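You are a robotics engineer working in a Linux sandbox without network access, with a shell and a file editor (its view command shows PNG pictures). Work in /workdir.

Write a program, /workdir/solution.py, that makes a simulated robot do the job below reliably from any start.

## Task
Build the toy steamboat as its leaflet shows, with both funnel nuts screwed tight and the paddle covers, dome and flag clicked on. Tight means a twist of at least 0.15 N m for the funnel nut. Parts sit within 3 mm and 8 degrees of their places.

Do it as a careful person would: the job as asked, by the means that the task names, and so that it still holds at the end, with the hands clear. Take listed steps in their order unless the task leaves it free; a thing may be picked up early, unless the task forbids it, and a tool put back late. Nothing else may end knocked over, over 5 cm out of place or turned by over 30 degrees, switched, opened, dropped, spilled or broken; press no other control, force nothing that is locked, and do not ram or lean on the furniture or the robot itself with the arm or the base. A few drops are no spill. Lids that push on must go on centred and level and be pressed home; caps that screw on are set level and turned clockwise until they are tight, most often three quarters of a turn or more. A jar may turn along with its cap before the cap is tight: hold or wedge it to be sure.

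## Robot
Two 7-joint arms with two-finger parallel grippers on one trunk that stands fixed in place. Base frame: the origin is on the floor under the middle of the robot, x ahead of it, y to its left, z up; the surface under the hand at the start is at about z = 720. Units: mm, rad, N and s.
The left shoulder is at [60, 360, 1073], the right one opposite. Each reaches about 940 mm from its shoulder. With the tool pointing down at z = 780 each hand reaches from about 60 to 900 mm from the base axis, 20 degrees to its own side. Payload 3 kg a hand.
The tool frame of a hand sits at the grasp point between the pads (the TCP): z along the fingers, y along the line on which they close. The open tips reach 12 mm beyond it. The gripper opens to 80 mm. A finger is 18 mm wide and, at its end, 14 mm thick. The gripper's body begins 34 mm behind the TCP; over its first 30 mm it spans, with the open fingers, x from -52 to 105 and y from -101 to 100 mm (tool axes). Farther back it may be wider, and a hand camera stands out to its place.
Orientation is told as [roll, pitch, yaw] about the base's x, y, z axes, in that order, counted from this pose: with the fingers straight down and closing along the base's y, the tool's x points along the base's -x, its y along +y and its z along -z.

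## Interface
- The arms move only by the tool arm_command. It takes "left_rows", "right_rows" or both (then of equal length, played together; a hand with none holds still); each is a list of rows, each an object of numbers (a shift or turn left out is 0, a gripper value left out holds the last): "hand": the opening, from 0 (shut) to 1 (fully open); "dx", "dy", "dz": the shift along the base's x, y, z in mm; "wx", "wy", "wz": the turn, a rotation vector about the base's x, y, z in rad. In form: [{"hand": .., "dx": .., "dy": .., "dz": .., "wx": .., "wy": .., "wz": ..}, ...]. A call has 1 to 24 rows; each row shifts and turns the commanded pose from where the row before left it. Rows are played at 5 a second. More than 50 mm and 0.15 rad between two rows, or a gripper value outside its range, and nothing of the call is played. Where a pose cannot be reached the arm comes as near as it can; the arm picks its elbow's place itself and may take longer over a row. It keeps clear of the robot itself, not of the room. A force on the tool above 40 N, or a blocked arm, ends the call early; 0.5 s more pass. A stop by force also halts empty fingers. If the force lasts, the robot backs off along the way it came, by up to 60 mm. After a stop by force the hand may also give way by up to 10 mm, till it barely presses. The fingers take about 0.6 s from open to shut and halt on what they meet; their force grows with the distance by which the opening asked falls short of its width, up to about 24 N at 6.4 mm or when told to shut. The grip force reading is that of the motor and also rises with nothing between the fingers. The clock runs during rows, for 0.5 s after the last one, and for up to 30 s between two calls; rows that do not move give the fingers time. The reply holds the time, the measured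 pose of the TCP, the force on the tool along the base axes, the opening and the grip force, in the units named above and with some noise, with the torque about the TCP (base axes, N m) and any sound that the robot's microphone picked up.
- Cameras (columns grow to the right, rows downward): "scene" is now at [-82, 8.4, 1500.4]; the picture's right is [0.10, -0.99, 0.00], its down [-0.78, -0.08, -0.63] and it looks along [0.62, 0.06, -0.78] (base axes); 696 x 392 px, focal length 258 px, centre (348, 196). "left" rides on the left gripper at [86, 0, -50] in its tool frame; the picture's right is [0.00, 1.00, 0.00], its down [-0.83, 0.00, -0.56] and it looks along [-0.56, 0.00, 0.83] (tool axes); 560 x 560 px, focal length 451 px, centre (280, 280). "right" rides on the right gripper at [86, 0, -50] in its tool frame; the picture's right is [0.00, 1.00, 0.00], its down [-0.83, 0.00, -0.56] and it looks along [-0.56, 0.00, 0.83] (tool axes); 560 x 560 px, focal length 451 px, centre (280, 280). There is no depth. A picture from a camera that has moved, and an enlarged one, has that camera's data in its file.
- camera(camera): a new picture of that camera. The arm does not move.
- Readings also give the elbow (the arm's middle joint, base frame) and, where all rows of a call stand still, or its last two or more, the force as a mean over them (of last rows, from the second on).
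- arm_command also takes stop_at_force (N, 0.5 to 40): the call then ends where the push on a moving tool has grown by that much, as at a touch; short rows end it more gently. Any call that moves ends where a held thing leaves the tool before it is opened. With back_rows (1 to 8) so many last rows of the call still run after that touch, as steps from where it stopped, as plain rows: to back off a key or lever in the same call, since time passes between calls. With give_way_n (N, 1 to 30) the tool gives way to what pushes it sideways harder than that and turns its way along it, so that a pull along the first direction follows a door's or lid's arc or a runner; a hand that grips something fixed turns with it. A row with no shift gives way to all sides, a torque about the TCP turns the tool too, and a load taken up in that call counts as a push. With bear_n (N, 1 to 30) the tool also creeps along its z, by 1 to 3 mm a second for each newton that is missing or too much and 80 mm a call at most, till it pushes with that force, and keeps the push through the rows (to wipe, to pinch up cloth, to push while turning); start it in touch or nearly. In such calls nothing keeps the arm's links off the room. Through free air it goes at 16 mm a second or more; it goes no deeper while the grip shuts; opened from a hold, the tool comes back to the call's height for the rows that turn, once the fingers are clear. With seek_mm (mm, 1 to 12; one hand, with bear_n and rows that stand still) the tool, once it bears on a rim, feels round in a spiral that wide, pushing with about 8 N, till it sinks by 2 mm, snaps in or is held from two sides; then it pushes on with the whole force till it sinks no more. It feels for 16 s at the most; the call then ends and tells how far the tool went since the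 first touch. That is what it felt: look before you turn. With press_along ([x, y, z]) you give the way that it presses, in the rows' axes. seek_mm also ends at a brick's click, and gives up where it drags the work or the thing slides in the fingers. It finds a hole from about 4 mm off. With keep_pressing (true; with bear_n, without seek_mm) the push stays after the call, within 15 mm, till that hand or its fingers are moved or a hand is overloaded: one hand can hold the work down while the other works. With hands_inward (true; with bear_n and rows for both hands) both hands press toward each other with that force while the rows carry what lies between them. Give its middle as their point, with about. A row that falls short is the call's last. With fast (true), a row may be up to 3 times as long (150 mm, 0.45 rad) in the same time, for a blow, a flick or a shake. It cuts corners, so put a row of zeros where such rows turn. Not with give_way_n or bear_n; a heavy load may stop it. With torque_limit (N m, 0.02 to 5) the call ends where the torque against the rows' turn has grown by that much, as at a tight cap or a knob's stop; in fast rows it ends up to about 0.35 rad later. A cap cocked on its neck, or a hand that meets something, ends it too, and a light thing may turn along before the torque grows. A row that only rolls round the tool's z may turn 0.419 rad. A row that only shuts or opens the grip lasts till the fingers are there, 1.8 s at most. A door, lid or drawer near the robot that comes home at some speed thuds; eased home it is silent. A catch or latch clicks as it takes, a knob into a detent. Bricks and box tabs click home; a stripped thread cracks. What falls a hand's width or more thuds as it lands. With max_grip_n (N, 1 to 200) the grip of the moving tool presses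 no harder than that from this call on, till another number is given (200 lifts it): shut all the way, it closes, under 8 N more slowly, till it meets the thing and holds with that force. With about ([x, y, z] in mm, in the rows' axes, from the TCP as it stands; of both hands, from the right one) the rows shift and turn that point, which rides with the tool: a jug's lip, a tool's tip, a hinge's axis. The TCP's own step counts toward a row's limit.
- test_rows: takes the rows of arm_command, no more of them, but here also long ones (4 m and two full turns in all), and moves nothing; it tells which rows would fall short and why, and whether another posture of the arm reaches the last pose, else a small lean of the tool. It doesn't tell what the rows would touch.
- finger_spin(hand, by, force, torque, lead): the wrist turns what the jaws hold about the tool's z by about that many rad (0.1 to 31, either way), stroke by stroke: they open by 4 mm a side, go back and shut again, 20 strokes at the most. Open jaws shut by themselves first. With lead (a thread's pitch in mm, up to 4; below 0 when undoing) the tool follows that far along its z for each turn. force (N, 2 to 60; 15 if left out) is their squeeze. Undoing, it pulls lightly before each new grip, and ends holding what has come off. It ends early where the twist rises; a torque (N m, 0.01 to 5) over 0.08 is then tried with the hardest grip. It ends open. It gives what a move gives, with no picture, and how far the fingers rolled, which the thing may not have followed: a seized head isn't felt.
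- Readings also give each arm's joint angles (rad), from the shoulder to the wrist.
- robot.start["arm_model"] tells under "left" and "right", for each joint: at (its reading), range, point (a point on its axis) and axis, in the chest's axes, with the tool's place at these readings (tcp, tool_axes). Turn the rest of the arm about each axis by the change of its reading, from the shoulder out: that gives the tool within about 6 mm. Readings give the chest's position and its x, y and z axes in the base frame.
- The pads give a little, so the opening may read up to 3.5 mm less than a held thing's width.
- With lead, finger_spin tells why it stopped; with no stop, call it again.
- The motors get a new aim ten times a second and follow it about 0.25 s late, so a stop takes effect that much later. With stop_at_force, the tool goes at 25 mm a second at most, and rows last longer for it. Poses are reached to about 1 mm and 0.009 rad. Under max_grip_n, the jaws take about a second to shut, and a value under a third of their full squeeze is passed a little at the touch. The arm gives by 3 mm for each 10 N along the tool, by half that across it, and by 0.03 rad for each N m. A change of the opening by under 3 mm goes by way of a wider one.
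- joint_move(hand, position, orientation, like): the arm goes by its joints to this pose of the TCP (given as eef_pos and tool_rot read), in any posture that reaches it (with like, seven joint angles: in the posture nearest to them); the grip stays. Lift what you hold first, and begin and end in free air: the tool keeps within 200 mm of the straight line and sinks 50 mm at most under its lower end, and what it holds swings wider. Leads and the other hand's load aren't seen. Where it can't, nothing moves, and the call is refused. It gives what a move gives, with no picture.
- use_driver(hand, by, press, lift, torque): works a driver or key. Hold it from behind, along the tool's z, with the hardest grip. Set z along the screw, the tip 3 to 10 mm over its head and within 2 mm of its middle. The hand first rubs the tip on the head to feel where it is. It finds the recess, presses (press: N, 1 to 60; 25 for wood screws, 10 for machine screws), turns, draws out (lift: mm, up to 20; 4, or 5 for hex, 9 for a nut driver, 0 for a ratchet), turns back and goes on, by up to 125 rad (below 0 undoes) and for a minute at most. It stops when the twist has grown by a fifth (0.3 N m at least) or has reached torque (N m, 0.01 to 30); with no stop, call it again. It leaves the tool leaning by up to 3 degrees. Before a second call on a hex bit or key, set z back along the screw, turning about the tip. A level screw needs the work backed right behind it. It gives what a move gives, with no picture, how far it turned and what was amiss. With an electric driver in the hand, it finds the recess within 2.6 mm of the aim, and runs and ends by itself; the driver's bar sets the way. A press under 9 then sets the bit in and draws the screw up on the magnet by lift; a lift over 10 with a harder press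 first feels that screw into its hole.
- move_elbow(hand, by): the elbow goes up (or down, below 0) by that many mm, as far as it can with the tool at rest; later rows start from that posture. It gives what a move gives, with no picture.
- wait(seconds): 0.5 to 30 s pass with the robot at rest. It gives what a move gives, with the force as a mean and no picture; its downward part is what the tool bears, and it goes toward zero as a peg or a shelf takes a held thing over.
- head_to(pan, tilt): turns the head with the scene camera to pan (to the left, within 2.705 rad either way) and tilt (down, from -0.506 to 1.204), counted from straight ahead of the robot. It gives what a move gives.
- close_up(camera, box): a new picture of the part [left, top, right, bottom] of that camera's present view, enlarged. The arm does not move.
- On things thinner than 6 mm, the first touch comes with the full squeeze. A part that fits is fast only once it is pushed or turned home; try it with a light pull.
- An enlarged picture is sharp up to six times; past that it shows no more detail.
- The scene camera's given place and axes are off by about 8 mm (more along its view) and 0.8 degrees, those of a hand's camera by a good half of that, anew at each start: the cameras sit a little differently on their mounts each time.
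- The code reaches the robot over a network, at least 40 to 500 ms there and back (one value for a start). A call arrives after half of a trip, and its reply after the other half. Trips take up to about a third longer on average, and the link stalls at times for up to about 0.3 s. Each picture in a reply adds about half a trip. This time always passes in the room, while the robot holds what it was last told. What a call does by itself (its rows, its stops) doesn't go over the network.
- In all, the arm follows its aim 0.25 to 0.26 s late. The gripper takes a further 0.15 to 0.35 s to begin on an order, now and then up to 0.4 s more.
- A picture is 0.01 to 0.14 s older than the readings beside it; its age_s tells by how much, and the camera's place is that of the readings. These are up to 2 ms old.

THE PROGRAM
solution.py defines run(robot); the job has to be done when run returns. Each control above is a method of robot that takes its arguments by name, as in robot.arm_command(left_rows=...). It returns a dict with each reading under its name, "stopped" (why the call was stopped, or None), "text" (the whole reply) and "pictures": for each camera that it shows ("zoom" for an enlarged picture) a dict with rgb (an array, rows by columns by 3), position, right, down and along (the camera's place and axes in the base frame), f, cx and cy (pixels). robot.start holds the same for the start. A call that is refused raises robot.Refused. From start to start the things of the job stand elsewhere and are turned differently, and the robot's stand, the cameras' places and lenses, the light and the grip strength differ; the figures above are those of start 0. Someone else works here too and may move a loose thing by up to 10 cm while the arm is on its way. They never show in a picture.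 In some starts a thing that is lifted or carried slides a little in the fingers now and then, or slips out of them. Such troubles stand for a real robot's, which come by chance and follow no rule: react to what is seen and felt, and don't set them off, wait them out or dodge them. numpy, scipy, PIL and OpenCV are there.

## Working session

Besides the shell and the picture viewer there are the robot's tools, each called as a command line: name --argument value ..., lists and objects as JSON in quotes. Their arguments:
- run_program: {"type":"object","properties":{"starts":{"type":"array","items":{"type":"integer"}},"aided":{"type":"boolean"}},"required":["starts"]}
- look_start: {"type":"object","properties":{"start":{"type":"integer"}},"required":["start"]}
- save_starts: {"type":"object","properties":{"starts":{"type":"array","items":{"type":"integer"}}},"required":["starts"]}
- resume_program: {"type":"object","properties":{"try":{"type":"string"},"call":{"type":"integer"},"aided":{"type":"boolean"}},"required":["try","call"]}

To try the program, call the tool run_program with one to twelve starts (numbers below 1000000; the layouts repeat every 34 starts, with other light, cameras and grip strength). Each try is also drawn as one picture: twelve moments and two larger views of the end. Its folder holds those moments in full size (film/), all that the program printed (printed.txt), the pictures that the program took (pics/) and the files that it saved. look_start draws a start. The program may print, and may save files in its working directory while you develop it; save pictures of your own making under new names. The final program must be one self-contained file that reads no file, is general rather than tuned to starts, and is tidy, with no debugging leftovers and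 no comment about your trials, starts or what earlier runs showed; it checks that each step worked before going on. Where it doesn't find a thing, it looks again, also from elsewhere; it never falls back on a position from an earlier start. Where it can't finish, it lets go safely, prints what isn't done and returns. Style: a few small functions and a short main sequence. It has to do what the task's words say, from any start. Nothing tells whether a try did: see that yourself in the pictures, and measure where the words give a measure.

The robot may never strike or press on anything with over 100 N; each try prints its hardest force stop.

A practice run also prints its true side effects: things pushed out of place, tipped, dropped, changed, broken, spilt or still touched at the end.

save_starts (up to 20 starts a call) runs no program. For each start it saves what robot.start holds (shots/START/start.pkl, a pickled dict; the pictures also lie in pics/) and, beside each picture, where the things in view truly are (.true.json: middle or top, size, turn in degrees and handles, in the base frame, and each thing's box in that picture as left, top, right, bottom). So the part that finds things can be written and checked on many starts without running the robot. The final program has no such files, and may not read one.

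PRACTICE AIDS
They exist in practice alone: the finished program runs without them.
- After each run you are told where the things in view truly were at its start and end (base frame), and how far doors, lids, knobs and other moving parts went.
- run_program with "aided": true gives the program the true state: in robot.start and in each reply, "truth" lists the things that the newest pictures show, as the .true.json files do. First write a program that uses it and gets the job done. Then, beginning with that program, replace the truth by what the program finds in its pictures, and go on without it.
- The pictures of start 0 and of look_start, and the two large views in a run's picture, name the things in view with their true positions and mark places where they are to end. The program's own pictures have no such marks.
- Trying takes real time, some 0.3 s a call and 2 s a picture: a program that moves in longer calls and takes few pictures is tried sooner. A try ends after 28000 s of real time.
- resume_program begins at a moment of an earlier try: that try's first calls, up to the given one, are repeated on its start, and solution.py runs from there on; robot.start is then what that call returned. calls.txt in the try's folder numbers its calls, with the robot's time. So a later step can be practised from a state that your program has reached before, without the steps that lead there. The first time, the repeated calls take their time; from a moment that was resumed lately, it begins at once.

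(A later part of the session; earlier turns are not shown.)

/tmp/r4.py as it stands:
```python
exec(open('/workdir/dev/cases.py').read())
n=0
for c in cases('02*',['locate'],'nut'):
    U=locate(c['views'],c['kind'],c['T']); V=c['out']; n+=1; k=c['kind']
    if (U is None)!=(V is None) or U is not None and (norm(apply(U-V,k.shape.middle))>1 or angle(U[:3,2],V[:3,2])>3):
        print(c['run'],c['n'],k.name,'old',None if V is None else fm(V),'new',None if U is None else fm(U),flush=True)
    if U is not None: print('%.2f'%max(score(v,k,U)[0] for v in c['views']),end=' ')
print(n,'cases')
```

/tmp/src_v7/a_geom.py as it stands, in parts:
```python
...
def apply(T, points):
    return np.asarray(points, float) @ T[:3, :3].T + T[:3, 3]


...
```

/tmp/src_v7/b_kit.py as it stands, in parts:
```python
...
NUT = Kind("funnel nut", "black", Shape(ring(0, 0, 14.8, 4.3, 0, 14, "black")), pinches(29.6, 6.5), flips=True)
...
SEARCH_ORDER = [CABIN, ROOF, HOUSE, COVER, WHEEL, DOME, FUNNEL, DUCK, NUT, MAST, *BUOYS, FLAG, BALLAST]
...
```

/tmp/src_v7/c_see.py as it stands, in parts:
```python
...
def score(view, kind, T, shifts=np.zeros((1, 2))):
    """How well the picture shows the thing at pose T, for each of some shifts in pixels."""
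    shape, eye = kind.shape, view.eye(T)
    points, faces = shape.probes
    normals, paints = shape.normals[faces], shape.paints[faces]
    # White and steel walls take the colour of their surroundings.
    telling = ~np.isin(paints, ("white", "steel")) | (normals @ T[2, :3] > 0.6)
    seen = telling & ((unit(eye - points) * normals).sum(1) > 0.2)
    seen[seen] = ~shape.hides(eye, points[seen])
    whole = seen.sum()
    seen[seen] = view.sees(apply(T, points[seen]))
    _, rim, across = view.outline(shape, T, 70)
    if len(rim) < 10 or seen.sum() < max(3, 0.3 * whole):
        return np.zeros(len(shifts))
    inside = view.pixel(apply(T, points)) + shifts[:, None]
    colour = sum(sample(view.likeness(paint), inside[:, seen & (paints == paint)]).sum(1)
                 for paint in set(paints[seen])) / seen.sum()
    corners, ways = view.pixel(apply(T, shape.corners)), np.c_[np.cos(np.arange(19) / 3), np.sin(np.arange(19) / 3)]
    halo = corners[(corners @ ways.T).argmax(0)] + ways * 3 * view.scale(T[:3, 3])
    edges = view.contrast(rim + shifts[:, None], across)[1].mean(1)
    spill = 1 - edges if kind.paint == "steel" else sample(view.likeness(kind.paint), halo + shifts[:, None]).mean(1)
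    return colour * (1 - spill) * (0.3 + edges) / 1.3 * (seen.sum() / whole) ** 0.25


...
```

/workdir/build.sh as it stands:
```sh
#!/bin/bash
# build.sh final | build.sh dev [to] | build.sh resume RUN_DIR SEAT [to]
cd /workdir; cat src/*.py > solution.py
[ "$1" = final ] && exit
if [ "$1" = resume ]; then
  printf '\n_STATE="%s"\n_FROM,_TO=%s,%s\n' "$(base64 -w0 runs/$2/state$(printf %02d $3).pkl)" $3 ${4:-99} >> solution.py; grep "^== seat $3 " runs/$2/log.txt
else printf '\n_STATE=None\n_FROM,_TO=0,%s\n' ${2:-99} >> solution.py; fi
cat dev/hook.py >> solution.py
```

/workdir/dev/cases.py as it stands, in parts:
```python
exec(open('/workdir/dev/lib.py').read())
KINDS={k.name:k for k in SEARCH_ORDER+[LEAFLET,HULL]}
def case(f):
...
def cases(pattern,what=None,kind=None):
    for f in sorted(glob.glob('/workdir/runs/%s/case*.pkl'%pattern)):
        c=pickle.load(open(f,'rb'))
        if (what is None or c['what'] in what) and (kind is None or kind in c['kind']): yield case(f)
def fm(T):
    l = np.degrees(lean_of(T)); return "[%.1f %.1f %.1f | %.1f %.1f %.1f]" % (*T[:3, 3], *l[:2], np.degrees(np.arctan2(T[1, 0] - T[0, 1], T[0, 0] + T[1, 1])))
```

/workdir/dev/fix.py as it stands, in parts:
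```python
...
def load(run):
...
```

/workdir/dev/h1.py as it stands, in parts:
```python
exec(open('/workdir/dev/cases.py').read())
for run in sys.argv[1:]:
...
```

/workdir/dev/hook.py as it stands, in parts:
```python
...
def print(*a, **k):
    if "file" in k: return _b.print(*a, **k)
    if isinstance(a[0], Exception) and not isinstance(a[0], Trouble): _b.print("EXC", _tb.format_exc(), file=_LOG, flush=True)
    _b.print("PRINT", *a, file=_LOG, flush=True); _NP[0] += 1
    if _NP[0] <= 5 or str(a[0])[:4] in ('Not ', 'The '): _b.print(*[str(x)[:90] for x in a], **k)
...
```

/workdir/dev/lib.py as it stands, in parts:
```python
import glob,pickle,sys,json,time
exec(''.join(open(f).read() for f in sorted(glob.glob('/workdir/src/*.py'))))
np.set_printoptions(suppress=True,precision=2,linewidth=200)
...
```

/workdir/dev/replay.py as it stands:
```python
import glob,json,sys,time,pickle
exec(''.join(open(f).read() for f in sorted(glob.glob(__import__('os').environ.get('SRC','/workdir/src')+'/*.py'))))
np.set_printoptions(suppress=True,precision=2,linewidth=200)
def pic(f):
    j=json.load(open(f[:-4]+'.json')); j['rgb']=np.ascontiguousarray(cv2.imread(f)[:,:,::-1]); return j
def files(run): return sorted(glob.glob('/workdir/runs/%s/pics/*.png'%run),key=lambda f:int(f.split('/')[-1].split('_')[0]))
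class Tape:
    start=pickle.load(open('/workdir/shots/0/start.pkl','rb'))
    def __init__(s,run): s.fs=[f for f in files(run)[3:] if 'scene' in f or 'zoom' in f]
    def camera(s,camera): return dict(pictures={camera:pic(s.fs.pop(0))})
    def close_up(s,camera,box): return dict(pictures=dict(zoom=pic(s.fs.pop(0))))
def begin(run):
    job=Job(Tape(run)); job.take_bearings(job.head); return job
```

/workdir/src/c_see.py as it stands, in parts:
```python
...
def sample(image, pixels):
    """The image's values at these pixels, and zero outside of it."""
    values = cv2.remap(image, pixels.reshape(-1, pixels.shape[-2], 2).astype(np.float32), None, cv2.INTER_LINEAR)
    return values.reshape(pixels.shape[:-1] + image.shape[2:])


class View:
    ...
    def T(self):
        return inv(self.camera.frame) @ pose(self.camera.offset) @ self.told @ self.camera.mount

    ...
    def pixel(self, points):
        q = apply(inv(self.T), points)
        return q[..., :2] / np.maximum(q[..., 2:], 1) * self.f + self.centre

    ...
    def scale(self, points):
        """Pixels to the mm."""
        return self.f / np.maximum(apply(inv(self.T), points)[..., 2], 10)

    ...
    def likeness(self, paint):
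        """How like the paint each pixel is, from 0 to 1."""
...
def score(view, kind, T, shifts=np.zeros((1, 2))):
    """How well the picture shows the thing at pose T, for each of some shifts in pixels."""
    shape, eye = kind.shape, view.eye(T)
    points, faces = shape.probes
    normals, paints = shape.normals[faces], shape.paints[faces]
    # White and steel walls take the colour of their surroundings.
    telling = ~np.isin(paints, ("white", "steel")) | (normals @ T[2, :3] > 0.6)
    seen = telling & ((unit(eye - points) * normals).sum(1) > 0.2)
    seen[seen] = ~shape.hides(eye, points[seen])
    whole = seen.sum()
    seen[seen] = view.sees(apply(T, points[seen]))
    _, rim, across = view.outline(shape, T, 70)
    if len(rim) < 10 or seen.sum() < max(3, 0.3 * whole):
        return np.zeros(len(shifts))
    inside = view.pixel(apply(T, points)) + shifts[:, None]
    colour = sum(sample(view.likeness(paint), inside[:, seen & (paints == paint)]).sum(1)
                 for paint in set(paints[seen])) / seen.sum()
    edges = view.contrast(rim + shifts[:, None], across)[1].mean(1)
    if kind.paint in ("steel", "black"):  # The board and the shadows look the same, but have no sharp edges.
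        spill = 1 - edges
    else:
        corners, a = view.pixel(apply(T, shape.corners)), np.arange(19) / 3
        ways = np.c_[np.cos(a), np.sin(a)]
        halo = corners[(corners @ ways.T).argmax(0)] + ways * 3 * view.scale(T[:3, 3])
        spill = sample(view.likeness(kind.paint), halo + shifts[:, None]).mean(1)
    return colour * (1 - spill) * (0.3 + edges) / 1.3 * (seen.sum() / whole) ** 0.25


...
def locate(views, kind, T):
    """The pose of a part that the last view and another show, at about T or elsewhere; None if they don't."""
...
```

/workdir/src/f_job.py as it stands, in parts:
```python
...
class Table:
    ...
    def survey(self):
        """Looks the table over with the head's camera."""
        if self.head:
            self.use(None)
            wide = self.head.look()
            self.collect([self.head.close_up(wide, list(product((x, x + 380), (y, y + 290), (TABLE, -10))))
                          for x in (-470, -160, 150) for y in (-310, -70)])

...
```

```bash
cd /workdir; sed -n 1,215p src/c_see.py
```

```text
# ---------------------------------------------------------------- seeing

SURE, LIKELY = 0.52, 0.25  # scores of a sighting
GLARE = 0.65  # a picture that has to be dimmed more than this has lost its light colours
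FREE, LEVEL = (1, 1, 1, 1, 1, 1), (1, 1, 1, 0.05, 0.05, 1)  # the freedoms to shift and to turn in a fit


class Camera:
    """One camera, with the corrections that make its pictures agree with the hull."""

    def __init__(self, robot, name, frame):
        self.robot, self.name = robot, name
        self.frame, self.mount, self.lens, self.tint = frame, np.eye(4), 1.0, np.ones(3)
        self.offset = np.zeros(3)  # from the place that a picture tells to the one that the arm's reading gives

    def look(self):
        return View(self, self.robot.camera(camera=self.name)["pictures"][self.name])

    def close_up(self, view, points):
        """An enlarged picture of the part of the view that holds these points."""
        pixels = np.clip(view.pixel(points), 0, view.size)
        corners = [float(u) for u in (*pixels.min(0), *pixels.max(0))]
        return View(self, self.robot.close_up(camera=self.name, box=corners)["pictures"]["zoom"])

    def calibrate(self, views, shape, reaches):
        """Fits the hull's place, the camera's mount and its lens; returns the share of edges that agree."""
        sigma = np.r_[[50] * 3, [0.2] * 3, [6] * 3, [0.012] * 3, 0.004]
        for reach in reaches:
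            rows = []
            for view in views:
                points, pixels, across = view.outline(shape, np.eye(4), 700)
                own, push, seen = view.jacobian(np.eye(4), points, across)
                J = np.c_[own, -push, -np.cross(seen, push), ((pixels - view.centre) * across).sum(1)]
                rows.append(view.evidence(J, points, pixels, across, reach))
            step, support = align(rows, reach, np.r_[np.zeros(6), step_of(self.mount), self.lens - 1], sigma)
            self.frame, self.mount = self.frame @ nudge(step[:6]), self.mount @ nudge(step[6:12])
            self.lens *= 1 + step[12]
        return support

    def balance(self, views):
        """Sets the white balance and the gain by the grey board."""
        grid = np.array(list(product(range(-230, 310, 15), range(-230, 80, 15), [BOARD])))
        grid = grid[floor_under(grid) == BOARD]
        colour = np.median(np.concatenate([sample(v.rgb, v.pixel(grid[v.sees(grid)])) for v in views]), 0)
        self.tint = 135 / colour


def strongest(finds):
    """Tuples that begin with a score, the best first."""
    return sorted(finds, key=lambda find: -find[0])


def sample(image, pixels):
    """The image's values at these pixels, and zero outside of it."""
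    values = cv2.remap(image, pixels.reshape(-1, pixels.shape[-2], 2).astype(np.float32), None, cv2.INTER_LINEAR)
    return values.reshape(pixels.shape[:-1] + image.shape[2:])


class View:
    """A picture; blockers are the shapes, with their poses, that may hide things in it."""

    def __init__(self, camera, picture):
        axes = np.array([picture["right"], picture["down"], picture["along"]]).T
        self.camera, self.told = camera, pose(picture["position"], Rotation.from_matrix(axes).as_matrix())
        self.told_f, self.centre = picture["f"], np.array([picture["cx"], picture["cy"]]) - 0.5
        self.rgb, self.size = picture["rgb"], np.array(picture["rgb"].shape[1::-1])
        self.blockers, self.maps = [], {}

    @property
    def T(self):
        return inv(self.camera.frame) @ pose(self.camera.offset) @ self.told @ self.camera.mount

    @property
    def f(self):
        return self.told_f * self.camera.lens

    def eye(self, T=np.eye(4)):
        return (inv(T) @ self.T)[:3, 3]

    def pixel(self, points):
        q = apply(inv(self.T), points)
        return q[..., :2] / np.maximum(q[..., 2:], 1) * self.f + self.centre

    def ground(self, pixels, z):
        """Where the rays of these pixels meet the level z."""
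        rays = np.insert((np.asarray(pixels) - self.centre) / self.f, 2, 1, axis=-1) @ self.T[:3, :3].T
        return self.eye() + rays * (z - self.eye()[2]) / np.minimum(rays[..., 2:], -1e-3)

    def scale(self, points):
        """Pixels to the mm."""
        return self.f / np.maximum(apply(inv(self.T), points)[..., 2], 10)

    def margin(self, point):
        pixel = self.pixel(point)
        return np.minimum(pixel, self.size - pixel).min()

    def sees(self, points):
        pixels = self.pixel(points)
        seen = ((pixels > 2) & (pixels < self.size - 3)).all(1)
        for shape, T in self.blockers:
            rays, middle = unit(points - self.eye()), apply(T, shape.middle) - self.eye()
            near = seen & (norm(np.cross(rays, middle), axis=1) < shape.radius)
            if near.any():
                seen[near] = ~shape.hides(self.eye(T), apply(inv(T), points[near]))
        return seen

    def outline(self, shape, T, count):
        """The shape's edge points that this view shows, their pixels and the directions across them."""
        points, ways = shape.outline(self.eye(T), count)
        seen = self.sees(apply(T, points))
        points, ways = points[seen], ways[seen]
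        pixels = self.pixel(apply(T, points))
        return points, pixels, unit(self.pixel(apply(T, points + 0.1 * ways)) - pixels)[:, ::-1] * [1, -1]

    def jacobian(self, T, points, across):
        """Pixel shifts across the edges for small moves of a thing in its own frame, and along the camera's axes."""
        M = inv(self.T) @ T
        seen = apply(M, points)
        push = np.c_[across, -(across * seen[:, :2]).sum(1) / seen[:, 2]] * self.f / seen[:, 2:]
        own = push @ M[:3, :3]
        return np.c_[own, np.cross(points, own)], push, seen

    @cached_property
    def slopes(self):
        image = cv2.GaussianBlur(np.sqrt(self.rgb.astype(np.float32) * 255), (0, 0), 1.2)
        return [cv2.Sobel(image, -1, 1 - k, k, scale=0.15) for k in (0, 1)]

    def colours(self):
        image = cv2.GaussianBlur(self.rgb, (0, 0), 0.8) * (self.camera.tint / 255).astype(np.float32)
        return cv2.split(cv2.cvtColor(image, cv2.COLOR_RGB2HSV))

    def likeness(self, paint):
        """How like the paint each pixel is, from 0 to 1."""
        if (key := (paint, *self.camera.tint)) not in self.maps:
            (h, s, v), (hue, spread, s0, s1, v0, v1) = self.colours(), PAINTS[paint]
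            misses = [(abs((h - hue + 180) % 360 - 180) - spread) / 4, (s0 - s) / 0.08, (s - s1) / 0.08,
                      (v0 - v) / 0.08, (v - v1) / 0.08]
            self.maps[key] = np.clip(1 - np.max(misses, 0), 0, 1)
        return self.maps[key]

    def unexplained(self, beds):
        """A mask of the pixels that show no blocker, but for faces with the paints that a part may lie on."""
        mask = np.ones(self.size[::-1], np.uint8)
        for shape, T in self.blockers:
            faces = apply(T, shape.faces)
            pixels = np.round(self.pixel(faces)).astype(np.int32)
            for i in np.argsort(faces[:, :, 2].min(1)):
                cv2.fillConvexPoly(mask, pixels[i], int(shape.paints[i] in beds))
        return cv2.erode(mask, np.ones((7, 7)))

    def contrast(self, pixels, across):
        """How strong the picture's edges are across these directions, and how clean (0 to 1)."""
        gx, gy = (sample(slope, pixels) for slope in self.slopes)
        nx, ny = across[..., :1].astype(np.float32), across[..., 1:].astype(np.float32)
        power = norm(gx * nx + gy * ny, axis=-1)
        clean = np.maximum(power - 1.5 * norm(gx * ny - gy * nx, axis=-1), 0) ** 2
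        return power, clean / (clean + 4)

    def evidence(self, J, points, pixels, across, reach):
        """For each edge point, in mm: its row of J, the offsets of the best picture edges, their strengths, a pixel."""
        size = 1 / self.scale(points)[:, None]
        if not len(points):
            return J, np.zeros((0, 4)), np.zeros((0, 4)), size
        steps = np.arange(-(span := int(max(2.5 * reach / np.median(size), 2)) + 2), span + 1)
        power, clean = self.contrast(pixels[:, None] + steps[:, None] * across[:, None], across[:, None])
        a, b, c = power[:, :-2], power[:, 1:-1], power[:, 2:]
        strength = clean[:, 1:-1] * ((b > a) & (b >= c))
        offset = steps[1:-1] + np.clip((c - a) / (2 * (2 * b - a - c) + 1e-6), -1, 1)
        best = np.argsort(-strength, 1)[:, :4]
        return J * size, np.take_along_axis(offset, best, 1) * size, np.take_along_axis(strength, best, 1), size


def align(rows, reach, drift, sigma):
    """The step that lays edge points on the picture edges near them, and the share of them that then agree.

    The parameters are held to where they began (drift is how far they have come) by their standard deviations.
    """
    J, offset, strength, size = (np.concatenate(column) for column in zip(*rows))
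    step = np.zeros(len(drift))
    if len(J) < 10:
        return step, 0.0
    hold = (np.median(size) / sigma) ** 2 * len(J) / 50
    for width in np.geomspace(reach, reach / 2.5, 6):
        gap = offset - (J @ step)[:, None]
        near = strength * np.exp(-0.5 * (gap / np.maximum(width, 0.7 * size)) ** 2)
        total = near.sum(1) + 1e-9
        weight, gap = total / (total + 0.25), (near * gap).sum(1) / total
        step += np.linalg.solve((J.T * weight) @ J + np.diag(hold), J.T @ (weight * gap) - hold * (drift + step))
    return step, weight.mean()


def fit(views, shape, T, reaches, sigma, pivot=None):
    """Moves a shape from pose T on to the pictures' edges; returns the share of edges that agree, and its pose.

    Sigma tells how freely it shifts along and turns about the axes of a pivot. By default these are the hull's
    axes at the shape's middle.
    """
    start, pivot = T, pose(shape.middle, T[:3, :3].T) if pivot is None else pivot
    for reach in reaches:
        rows = []
        for view in views:
            points, pixels, across = view.outline(shape, T, 200)
            J = view.jacobian(T @ pivot, apply(inv(pivot), points), across)[0]
            rows.append(view.evidence(J, apply(T, points), pixels, across, reach))
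        step, support = align(rows, reach, step_of(inv(start @ pivot) @ T @ pivot), np.array(sigma))
        T = T @ pivot @ nudge(step) @ inv(pivot)
    return support, T


def pin_down(views, shape, T):
    """Fits a shape to near views from two sides. What is nearly level is taken for level, if that fits as well."""
    support, T = fit(views, shape, T, (4, 2.5, 1.5, 0.8, 0.5), (4, 4, 4, 0.15, 0.15, 0.15))
    lean = lean_of(T)
    spare = (norm(lean) + np.pi / 4) % (np.pi / 2) - np.pi / 4
    if abs(spare) < 0.2:
```

```bash
cd /workdir; nproc; ls -d runs/031* | head -3; ls /tmp/*.py | tail -30; grep -l 142 /tmp/*.py
```

```text
2
runs/031_start136
runs/031_start138
runs/031_start141
/tmp/p2.py
/tmp/r1.py
/tmp/r2.py
/tmp/r3.py
/tmp/r4.py
/tmp/r5.py
/tmp/solution_v7.py
/tmp/t1.py
/tmp/t10.py
/tmp/t11.py
/tmp/t12.py
/tmp/t13.py
/tmp/t14.py
/tmp/t15.py
/tmp/t17.py
/tmp/t18.py
/tmp/t19.py
/tmp/t2.py
/tmp/t3.py
/tmp/t4.py
/tmp/t5.py
/tmp/t6.py
/tmp/t7.py
/tmp/t8.py
/tmp/t9.py
/tmp/tail.py
/tmp/tail2.py
/tmp/v1.py
/tmp/v2.py
/tmp/v3.py
/tmp/r1.py
```

```bash
cd /workdir; cat /tmp/r1.py; echo ----; cat /tmp/r2.py; echo ----; cat /tmp/r3.py; echo; cat /tmp/r4.out | tail -4; cat runs/031_start142/printed.txt | head -30
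```

```text
exec(open('/workdir/dev/replay.py').read())
job=begin('031_start142'); print('tint',job.head.tint)
_id=identify
def identify(view,kind,pixel,z=None):
    s,T=_id(view,kind,pixel,z)
    if kind is NUT: print('  id',view.ground(pixel,BOARD+10)[:2].round(),'%.2f'%s,T[:3,3].round(),round(angle(UP,T[:3,2])))
    return s,T
_search=search
def search(views,kind,count,*d):
    if kind is NUT:
        print([(round(float(s),2),*v.ground(p,BOARD+10)[:2].round().tolist()) for s,v,p in strongest(x for v in views for x in seeds(v,kind))[:22]])
        v=views[-1]; T=shift(297,10,BOARD); s,T=fit([v],NUT.shape,T,(3,2,1,.6),(3,3,.1,.01,.01,.01)); print('true',s,T[:3,3],score(v,NUT,T))
        u=v.pixel(T[:3,3]).astype(int); c=lambda im:cv2.resize(im[u[1]-70:u[1]+50,u[0]-60:u[0]+60],(360,360)); g=lambda m:cv2.cvtColor((m*255).astype(np.uint8),cv2.COLOR_GRAY2BGR)
        cv2.imwrite('/workdir/m.png',np.hstack([c(v.rgb[:,:,::-1]),c(g(v.likeness('black'))),c(g(v.unexplained(('grey','deck'))))]))
    return _search(views,kind,count,*d)
job.survey(); print([(p.kind.name,p.middle[:2].round().tolist()) for p in job.parts if p.kind is NUT])
----
exec(open('/workdir/dev/replay.py').read())
runs=[r.split('/')[-1] for p in ('031','027','025','022','021','019') for r in sorted(glob.glob('/workdir/runs/%s_*'%p))]
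seen=set(); runs=[r for r in runs if (int(r[9:])%34<20 or int(r[9:])%34==31) and not (r[9:] in seen or seen.add(r[9:]))][int(sys.argv[1])::2]
del SEARCH_ORDER[SEARCH_ORDER.index(NUT)+1:]
rows=[]; _id=identify; t0=time.time()
def identify(view,kind,pixel,z=None):
    s,T=_id(view,kind,pixel,z)
    if kind is NUT:
        if s>.1:
            sh=kind.shape; eye=view.eye(T); P,F=sh.probes; ok=(unit(eye-P)*sh.normals[F]).sum(1)>.2; ok[ok]=~sh.hides(eye,P[ok]); whole=ok.sum(); ok[ok]=view.sees(apply(T,P[ok]))
            _,rim,ac=view.outline(sh,T,70)
            if len(rim)>=10 and ok.sum()>3:
                ins=view.pixel(apply(T,P[ok]))[None]; C=view.pixel(apply(T,sh.corners)); W=np.c_[np.cos(np.arange(19)/3),np.sin(np.arange(19)/3)]; halo=(C[(C@W.T).argmax(0)]+W*3*view.scale(T[:3,3]))[None]
                V=view.colours()[2]; L=view.likeness('black'); m=apply(job.head.frame@T,sh.middle)
                rows.append(dict(run=run,true=min(norm(m[:2]-t[:2]) for t in truth)<28,s=s,xy=apply(T,sh.middle)[:2],tilt=angle(UP,T[:3,2]),col=sample(L,ins).mean(),spill=sample(L,halo).mean(),edges=view.contrast(rim[None],ac)[1].mean(),vin=sample(V,ins)[0],vout=sample(V,halo)[0],seen=ok.sum()/whole))
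        return min(s,.5),T
    return s,T
for run in runs:
    if time.time()-t0>150: break
    truth=[np.array(t['centre']) for c in ('scene','left','right') for t in json.load(open('/workdir/shots/%d/pics/000_%s.true.json'%(int(run[9:])%34,c)))['things'] if t['name']=='funnel nut']
    try: job=begin(run); job.survey()
    except Exception as e: print(run,repr(e)[:80])
pickle.dump(rows,open('/tmp/nuts%s.pkl'%sys.argv[1],'wb')); print(len(set(r['run'] for r in rows)),'of',len(runs))
----
import pickle,numpy as np
R=pickle.load(open('/tmp/nuts0.pkl','rb'))+pickle.load(open('/tmp/nuts1.pkl','rb'))
T=[r for r in R if r['true'] and r['s']>.25]; G=[r for r in R if not r['true'] and r['s']>.22]
q=lambda x:np.percentile(x,[0,5,50,95,100]).round(2)
print(len(T),len(G))
for n,f in dict(s=lambda r:r['s'],tilt=lambda r:r['tilt'],col=lambda r:r['col'],spill=lambda r:r['spill'],edges=lambda r:r['edges'],vin=lambda r:r['vin'].mean(),v20=lambda r:np.percentile(r['vin'],20),vout=lambda r:r['vout'].mean(),seen=lambda r:r['seen']).items(): print(n,q([f(r) for r in T]),q([f(r) for r in G]))
for r in sorted(G,key=lambda r:-r['s'])[:8]: print(r['run'],r['xy'].round(),'s%.2f t%.0f e%.2f sp%.2f'%(r['s'],r['tilt'],r['edges'],r['spill']))

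0.69 0.78 0.82 0.67 0.84 0.74 0.77 0.77 0.90 0.72 0.67 0.82 0.79 0.82 0.61 0.88 0.88 0.76 0.71 0.91 0.78 0.76 0.81 0.80 0.54 025_start72 62 funnel nut old [-235.4 -230.3 -7.6 | 90.0 1.4 6.5] new None
025_start72 64 funnel nut old [-234.3 -202.8 -43.6 | 90.0 2.4 0.2] new [-226.2 -199.4 -39.1 | 101.7 -13.8 -7.8]
0.26 025_start72 65 funnel nut old [-196.6 -154.1 -47.1 | -61.4 0.8 -179.8] new None
0.72 0.71 0.47 0.48 0.77 0.83 0.83 0.74 0.79 0.80 0.77 0.88 0.81 0.78 0.85 0.83 95 cases
no hand gets at the funnel nut
the funnel nut is no longer where it was
no hand gets at the funnel nut
no hand gets at the funnel nut
no hand gets at the funnel nut
no hand gets at the funnel nut
no hand gets at the funnel nut
no hand gets at the funnel nut
no hand gets at the funnel nut
no hand gets at the funnel nut
no hand gets at the funnel nut
no hand gets at the funnel nut
no hand gets at the funnel nut
no hand gets at the funnel nut
no hand gets at the funnel nut
no hand gets at the funnel nut
no hand gets at the funnel nut
no hand gets at the funnel nut
no hand gets at the funnel nut
Not done: funnel nut, wheelhouse, duck, mast, dome, flag, orange lifebuoy, white lifebuoy, purple lifebuoy
```

```bash
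cd /workdir; rm -rf /tmp/src_min; cp -r src /tmp/src_min; python - <<'E'
f='/tmp/src_min/c_see.py'; s=open(f).read()
old=s[s.index('    if kind.paint in ("steel", "black"):  # The board'):s.index('    return colour * (1 - spill)')]
new='''    corners, ways = view.pixel(apply(T, shape.corners)), np.c_[np.cos(np.arange(19) / 3), np.sin(np.arange(19) / 3)]
    halo = corners[(corners @ ways.T).argmax(0)] + ways * 3 * view.scale(T[:3, 3])
    spill = 1 - edges if kind.paint == "steel" else sample(view.likeness(kind.paint), halo + shifts[:, None]).mean(1)
    if kind.paint == "black":  # The shadow round it is black too, but a sharp edge parts them.
        spill = np.minimum(spill, 2 * (1 - edges))
'''
open(f,'w').write(s.replace(old,new))
E
cat > /tmp/r6.py <<'E'
import os
src=open('/workdir/dev/cases.py').read().split('\n',1)[1]
exec(open('/workdir/dev/lib.py').read().replace('/workdir/src',os.environ['SRC'])); exec(src)
for f in sys.argv[1:]:
    r,n=f.split(':'); c=case('/workdir/runs/%s/case%03d.pkl'%(r,int(n))); U=locate(c['views'],c['kind'],c['T']); print(f,None if c['out'] is None else fm(c['out']), None if U is None else fm(U))
E
for s in /tmp/src_v7 /tmp/src_min; do (SRC=$s python /tmp/r6.py 021_start11:31 023_start2:55 025_start72:62 025_start72:64 025_start72:65 > $s.out 2>&1; SRC=$s python /tmp/r1.py >> $s.out 2>&1 ) & done; wait; for s in /tmp/src_v7 /tmp/src_min; do echo $s; cat $s.out; done
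```

```text
/tmp/src_v7
021_start11:31 None None
023_start2:55 [-5.8 -22.6 35.9 | 0.0 -0.0 -1.3] [-5.8 -22.6 35.9 | 0.0 -0.0 -1.3]
025_start72:62 [-235.4 -230.3 -7.6 | 90.0 1.4 6.5] [-235.4 -230.3 -7.6 | 90.0 1.4 6.5]
025_start72:64 [-234.3 -202.8 -43.6 | 90.0 2.4 0.2] [-234.3 -202.8 -43.6 | 90.0 2.4 0.2]
025_start72:65 [-196.6 -154.1 -47.1 | -61.4 0.8 -179.8] [-196.6 -154.1 -47.1 | -61.4 0.8 -179.8]
tint [1.02 0.98 1.02]
[(0.46, -109.0, -129.0), (0.43, 295.0, 8.0), (0.41, -111.0, -128.0), (0.36, 57.0, -70.0), (0.35, 179.0, -26.0), (0.34, 178.0, -26.0), (0.32, -93.0, -51.0), (0.3, 374.0, 156.0), (0.3, -92.0, -51.0), (0.3, -94.0, -49.0), (0.3, -199.0, -162.0), (0.29, 110.0, -58.0), (0.28, 481.0, 155.0), (0.27, -189.0, -239.0), (0.26, -223.0, 0.0), (0.26, 378.0, 44.0), (0.26, 398.0, 96.0), (0.25, -221.0, -238.0), (0.25, -61.0, -73.0), (0.24, 59.0, -176.0), (0.24, 501.0, 42.0), (0.24, 502.0, 113.0)]
true 0.7298585301625418 [298.07  10.66 -35.  ] [0.45]
  id [-109. -129.] 0.51 [-110. -121.  -35.] 0
  id [295.   8.] 0.38 [298.  11. -35.] 0
  id [ 57. -70.] 0.14 [ 45. -81. -18.] 100
  id [179. -26.] 0.14 [177. -28. -19.] 94
  id [-93. -51.] 0.13 [-96. -51. -20.] 36
  id [374. 156.] 0.11 [371. 172. -28.] 93
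  id [-199. -162.] 0.10 [-204. -173.  -20.] 78
  id [110. -58.] 0.17 [103. -68. -27.] 35
  id [481. 155.] 0.11 [487. 170. -44.] 0
  id [-189. -239.] 0.40 [-180. -249.  -22.] 58
  id [-223.    0.] 0.19 [-225.   12.  -20.] 88
  id [378.  44.] 0.29 [374.  55. -28.] 96
  id [398.  96.] 0.20 [402.  99. -29.] 85
  id [-221. -238.] 0.17 [-228. -243.  -24.] 49
  id [-61. -73.] 0.15 [-55. -73. -20.] 86
  id [  59. -176.] 0.18 [  66. -176.  -28.] 29
  id [501.  42.] 0.15 [495.  42. -29.] 79
  id [502. 113.] 0.15 [502. 113. -39.] 21
[('funnel nut', [-110.0, -121.0]), ('funnel nut', [-180.0, -243.0])]
/tmp/src_min
021_start11:31 None None
023_start2:55 [-5.8 -22.6 35.9 | 0.0 -0.0 -1.3] [-5.8 -22.6 35.9 | 0.0 -0.0 -1.3]
025_start72:62 [-235.4 -230.3 -7.6 | 90.0 1.4 6.5] [-235.4 -230.3 -7.6 | 90.0 1.4 6.5]
025_start72:64 [-234.3 -202.8 -43.6 | 90.0 2.4 0.2] [-234.3 -202.8 -43.6 | 90.0 2.4 0.2]
025_start72:65 [-196.6 -154.1 -47.1 | -61.4 0.8 -179.8] [-196.6 -154.1 -47.1 | -61.4 0.8 -179.8]
tint [1.02 0.98 1.02]
[(0.46, -109.0, -129.0), (0.43, 295.0, 8.0), (0.41, -111.0, -128.0), (0.36, 57.0, -70.0), (0.35, 179.0, -26.0), (0.34, 178.0, -26.0), (0.32, -93.0, -51.0), (0.3, 374.0, 156.0), (0.3, -92.0, -51.0), (0.3, -94.0, -49.0), (0.3, -199.0, -162.0), (0.29, 110.0, -58.0), (0.28, 481.0, 155.0), (0.27, -189.0, -239.0), (0.26, -223.0, 0.0), (0.26, 378.0, 44.0), (0.26, 398.0, 96.0), (0.25, -221.0, -238.0), (0.25, -61.0, -73.0), (0.24, 59.0, -176.0), (0.24, 501.0, 42.0), (0.24, 502.0, 113.0)]
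true 0.7298585301625418 [298.07  10.66 -35.  ] [0.83]
  id [-109. -129.] 0.76 [-110. -121.  -35.] 0
  id [295.   8.] 0.70 [298.  11. -35.] 0
[('funnel nut', [-110.0, -121.0]), ('funnel nut', [298.0, 11.0])]
```

```bash
cd /workdir; cp /tmp/src_min/c_see.py src/c_see.py; cat > /tmp/r7.py <<'E'
exec(open('/workdir/dev/replay.py').read())
runs=[r.split('/')[-1] for p in ('031','027','025','022','021','019') for r in sorted(glob.glob('/workdir/runs/%s_*'%p))]
seen=set(); runs=[r for r in runs if (int(r[9:])%34<20 or int(r[9:])%34==31) and not (r[9:] in seen or seen.add(r[9:]))]
del SEARCH_ORDER[SEARCH_ORDER.index(NUT)+1:]
t0=time.time()
for run in runs:
    if time.time()-t0>200: break
    truth=[np.array(t['centre']) for c in ('scene','left','right') for t in json.load(open('/workdir/shots/%d/pics/000_%s.true.json'%(int(run[9:])%34,c)))['things'] if t['name']=='funnel nut']
    try: job=begin(run); job.survey(); print(run,[round(min(norm((apply(job.head.frame,p.middle)-t)[:2]) for t in truth)) for p in job.parts if p.kind is NUT],end='; ',flush=True)
    except Exception as e: print(run,repr(e)[:80])
E
(python /tmp/r4.py > /tmp/r4.out 2>&1; ./build.sh dev; TROUBLE=slide,drop,move timeout 250 python dev/mock.py 3 > /tmp/mock.out 2>&1) & python /tmp/r7.py; wait; echo; cat /tmp/r4.out; tail -8 /tmp/mock.out | cut -c1-200; awk 'length>120' src/*.py
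```

```text
031_start136 [3, 7]; 031_start138 [13, 13]; 031_start141 [15, 18]; 031_start142 [2, 7]; 031_start144 [11, 8]; 031_start146 [7, 7]; 031_start147 [18, 14]; 031_start149 [17, 17]; 031_start150 [12, 12]; 031_start151 [17, 105]; 031_start154 [6, 6]; 031_start155 [11, 11]; 027_start1 [13, 13]; 027_start16 [10, 7]; 027_start2 [11, 11]; 027_start31 [9, 7]; 027_start5 [33, 36]; 027_start65 [5, 4]; 027_start7 [7, 9]; 027_start70 [11, 11]; 027_start72 [24, 23]; 027_start76 [7, 8]; 027_start81 [6, 6]; 027_start9 [11, 12]; 025_start15 [12, 11]; 025_start69 [9, 8]; 025_start75 [15, 15]; 025_start87 IndexError('pop from empty list')
022_start12 [6, 5]; 022_start17 [8, 10]; 022_start8 [11, 9]; 021_start10 IndexError('pop from empty list')
021_start11 IndexError('pop from empty list')
021_start13 IndexError('pop from empty list')
021_start19 IndexError('pop from empty list')
019_start0 IndexError('pop from empty list')
019_start14 IndexError('pop from empty list')
019_start18 IndexError('pop from empty list')
019_start6 IndexError('pop from empty list')

0.66 0.51 0.69 0.70 0.65 0.45 0.79 0.67 0.80 0.70 0.67 0.76 0.79 0.71 0.62 0.81 0.81 0.65 0.75 0.89 0.66 0.65 0.69 0.82 0.68 0.92 0.85 0.76 0.74 0.83 0.75 0.64 0.57 0.72 0.67 0.75 0.73 0.69 0.74 0.66 0.76 0.49 0.89 0.84 0.68 0.68 0.86 0.74 0.59 0.73 0.87 0.72 0.58 0.90 0.92 0.70 0.61 0.95 0.67 0.63 0.72 0.74 0.55 0.52 0.32 0.30 0.58 0.71 0.47 0.36 0.65 0.74 0.75 0.81 0.82 0.69 0.65 0.83 0.70 0.67 0.77 0.73 95 cases
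the funnel nut sits askew in the fingers
the left arm did not arrive: the held thing left the tool
the orange lifebuoy slipped out of the fingers
The steamboat is built.
mock: 104s real, 711s sim; not seated: []
```

```bash
cd /workdir; sed -i 's/^t0=time.time()$/t0=time.time(); runs=sys.argv[1:] or runs/' /tmp/r7.py; SRC=/tmp/src_v7 python /tmp/r7.py 031_start151 027_start5 027_start72; echo; cat runs/031_start151/printed.txt; ./build.sh final; python -c "import ast;ast.parse(open('solution.py').read())"; diff solution.py /tmp/solution_v7.py; cp solution.py /tmp/solution_v8.py; rm -rf /tmp/src_v8; cp -r src /tmp/src_v8
```

```text
031_start151 [17, 105]; 027_start5 [36, 33]; 027_start72 [24, 23]; 
The steamboat is built.
617d616
<     edges = view.contrast(rim + shifts[:, None], across)[1].mean(1)
619a619
>     edges = view.contrast(rim + shifts[:, None], across)[1].mean(1)
621,622d620
<     if kind.paint == "black":  # The shadow round it is black too, but a sharp edge parts them.
<         spill = np.minimum(spill, 2 * (1 - edges))
717,721c715,716
< def search(views, kind, count, doubts=()):
<     """The likeliest places of so many parts of this kind, as (score, pose); those near doubtful ones count less."""
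<     def trust(T):
<         return 0.5 ** sum(norm(apply(T, shape.middle) - place) < 30 for place in doubts)
< 
---
> def search(views, kind, count):
>     """The likeliest places of so many parts of this kind in the views, as (score, pose)."""
730c725
<         sure = [apply(T, shape.middle) for s, T in found if s * trust(T) > SURE]
---
>         sure = [apply(T, shape.middle) for s, T in found if s > SURE]
737c732
<     for s, T in sorted(found, key=lambda find: -find[0] * trust(find[1])):
---
>     for s, T in strongest(found):
1162d1156
<         self.doubted = []  # sightings that have come to nothing
1172,1175d1165
<     def doubt(self, part):
<         self.parts.remove(part)
<         self.doubted.append(part)
< 
1294,1295c1284
<                 doubts = [part.middle for part in self.doubted if part.kind is kind]
<                 self.parts += [Part(kind, T) for _, T in search(self.block(views), kind, missing, doubts)]
---
>                 self.parts += [Part(kind, T) for _, T in search(self.block(views), kind, missing)]
1333,1334c1322,1323
<             self.doubt(part)
<             raise Trouble(f"the {part.kind.name} is not where it was seen")
---
>             self.parts.remove(part)
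>             raise Trouble(f"the {part.kind.name} is no longer where it was")
1444,1448c1433,1435
<         if options and np.isfinite(strongest(options)[0][0]):
<             return strongest(options)[0][1:]
<         if not part.fast:
<             self.doubt(part)
<         raise Trouble(f"no hand gets at the {part.kind.name}")
---
>         if not options or np.isinf(strongest(options)[0][0]):
>             raise Trouble(f"no hand gets at the {part.kind.name}")
>         return strongest(options)[0][1:]
```

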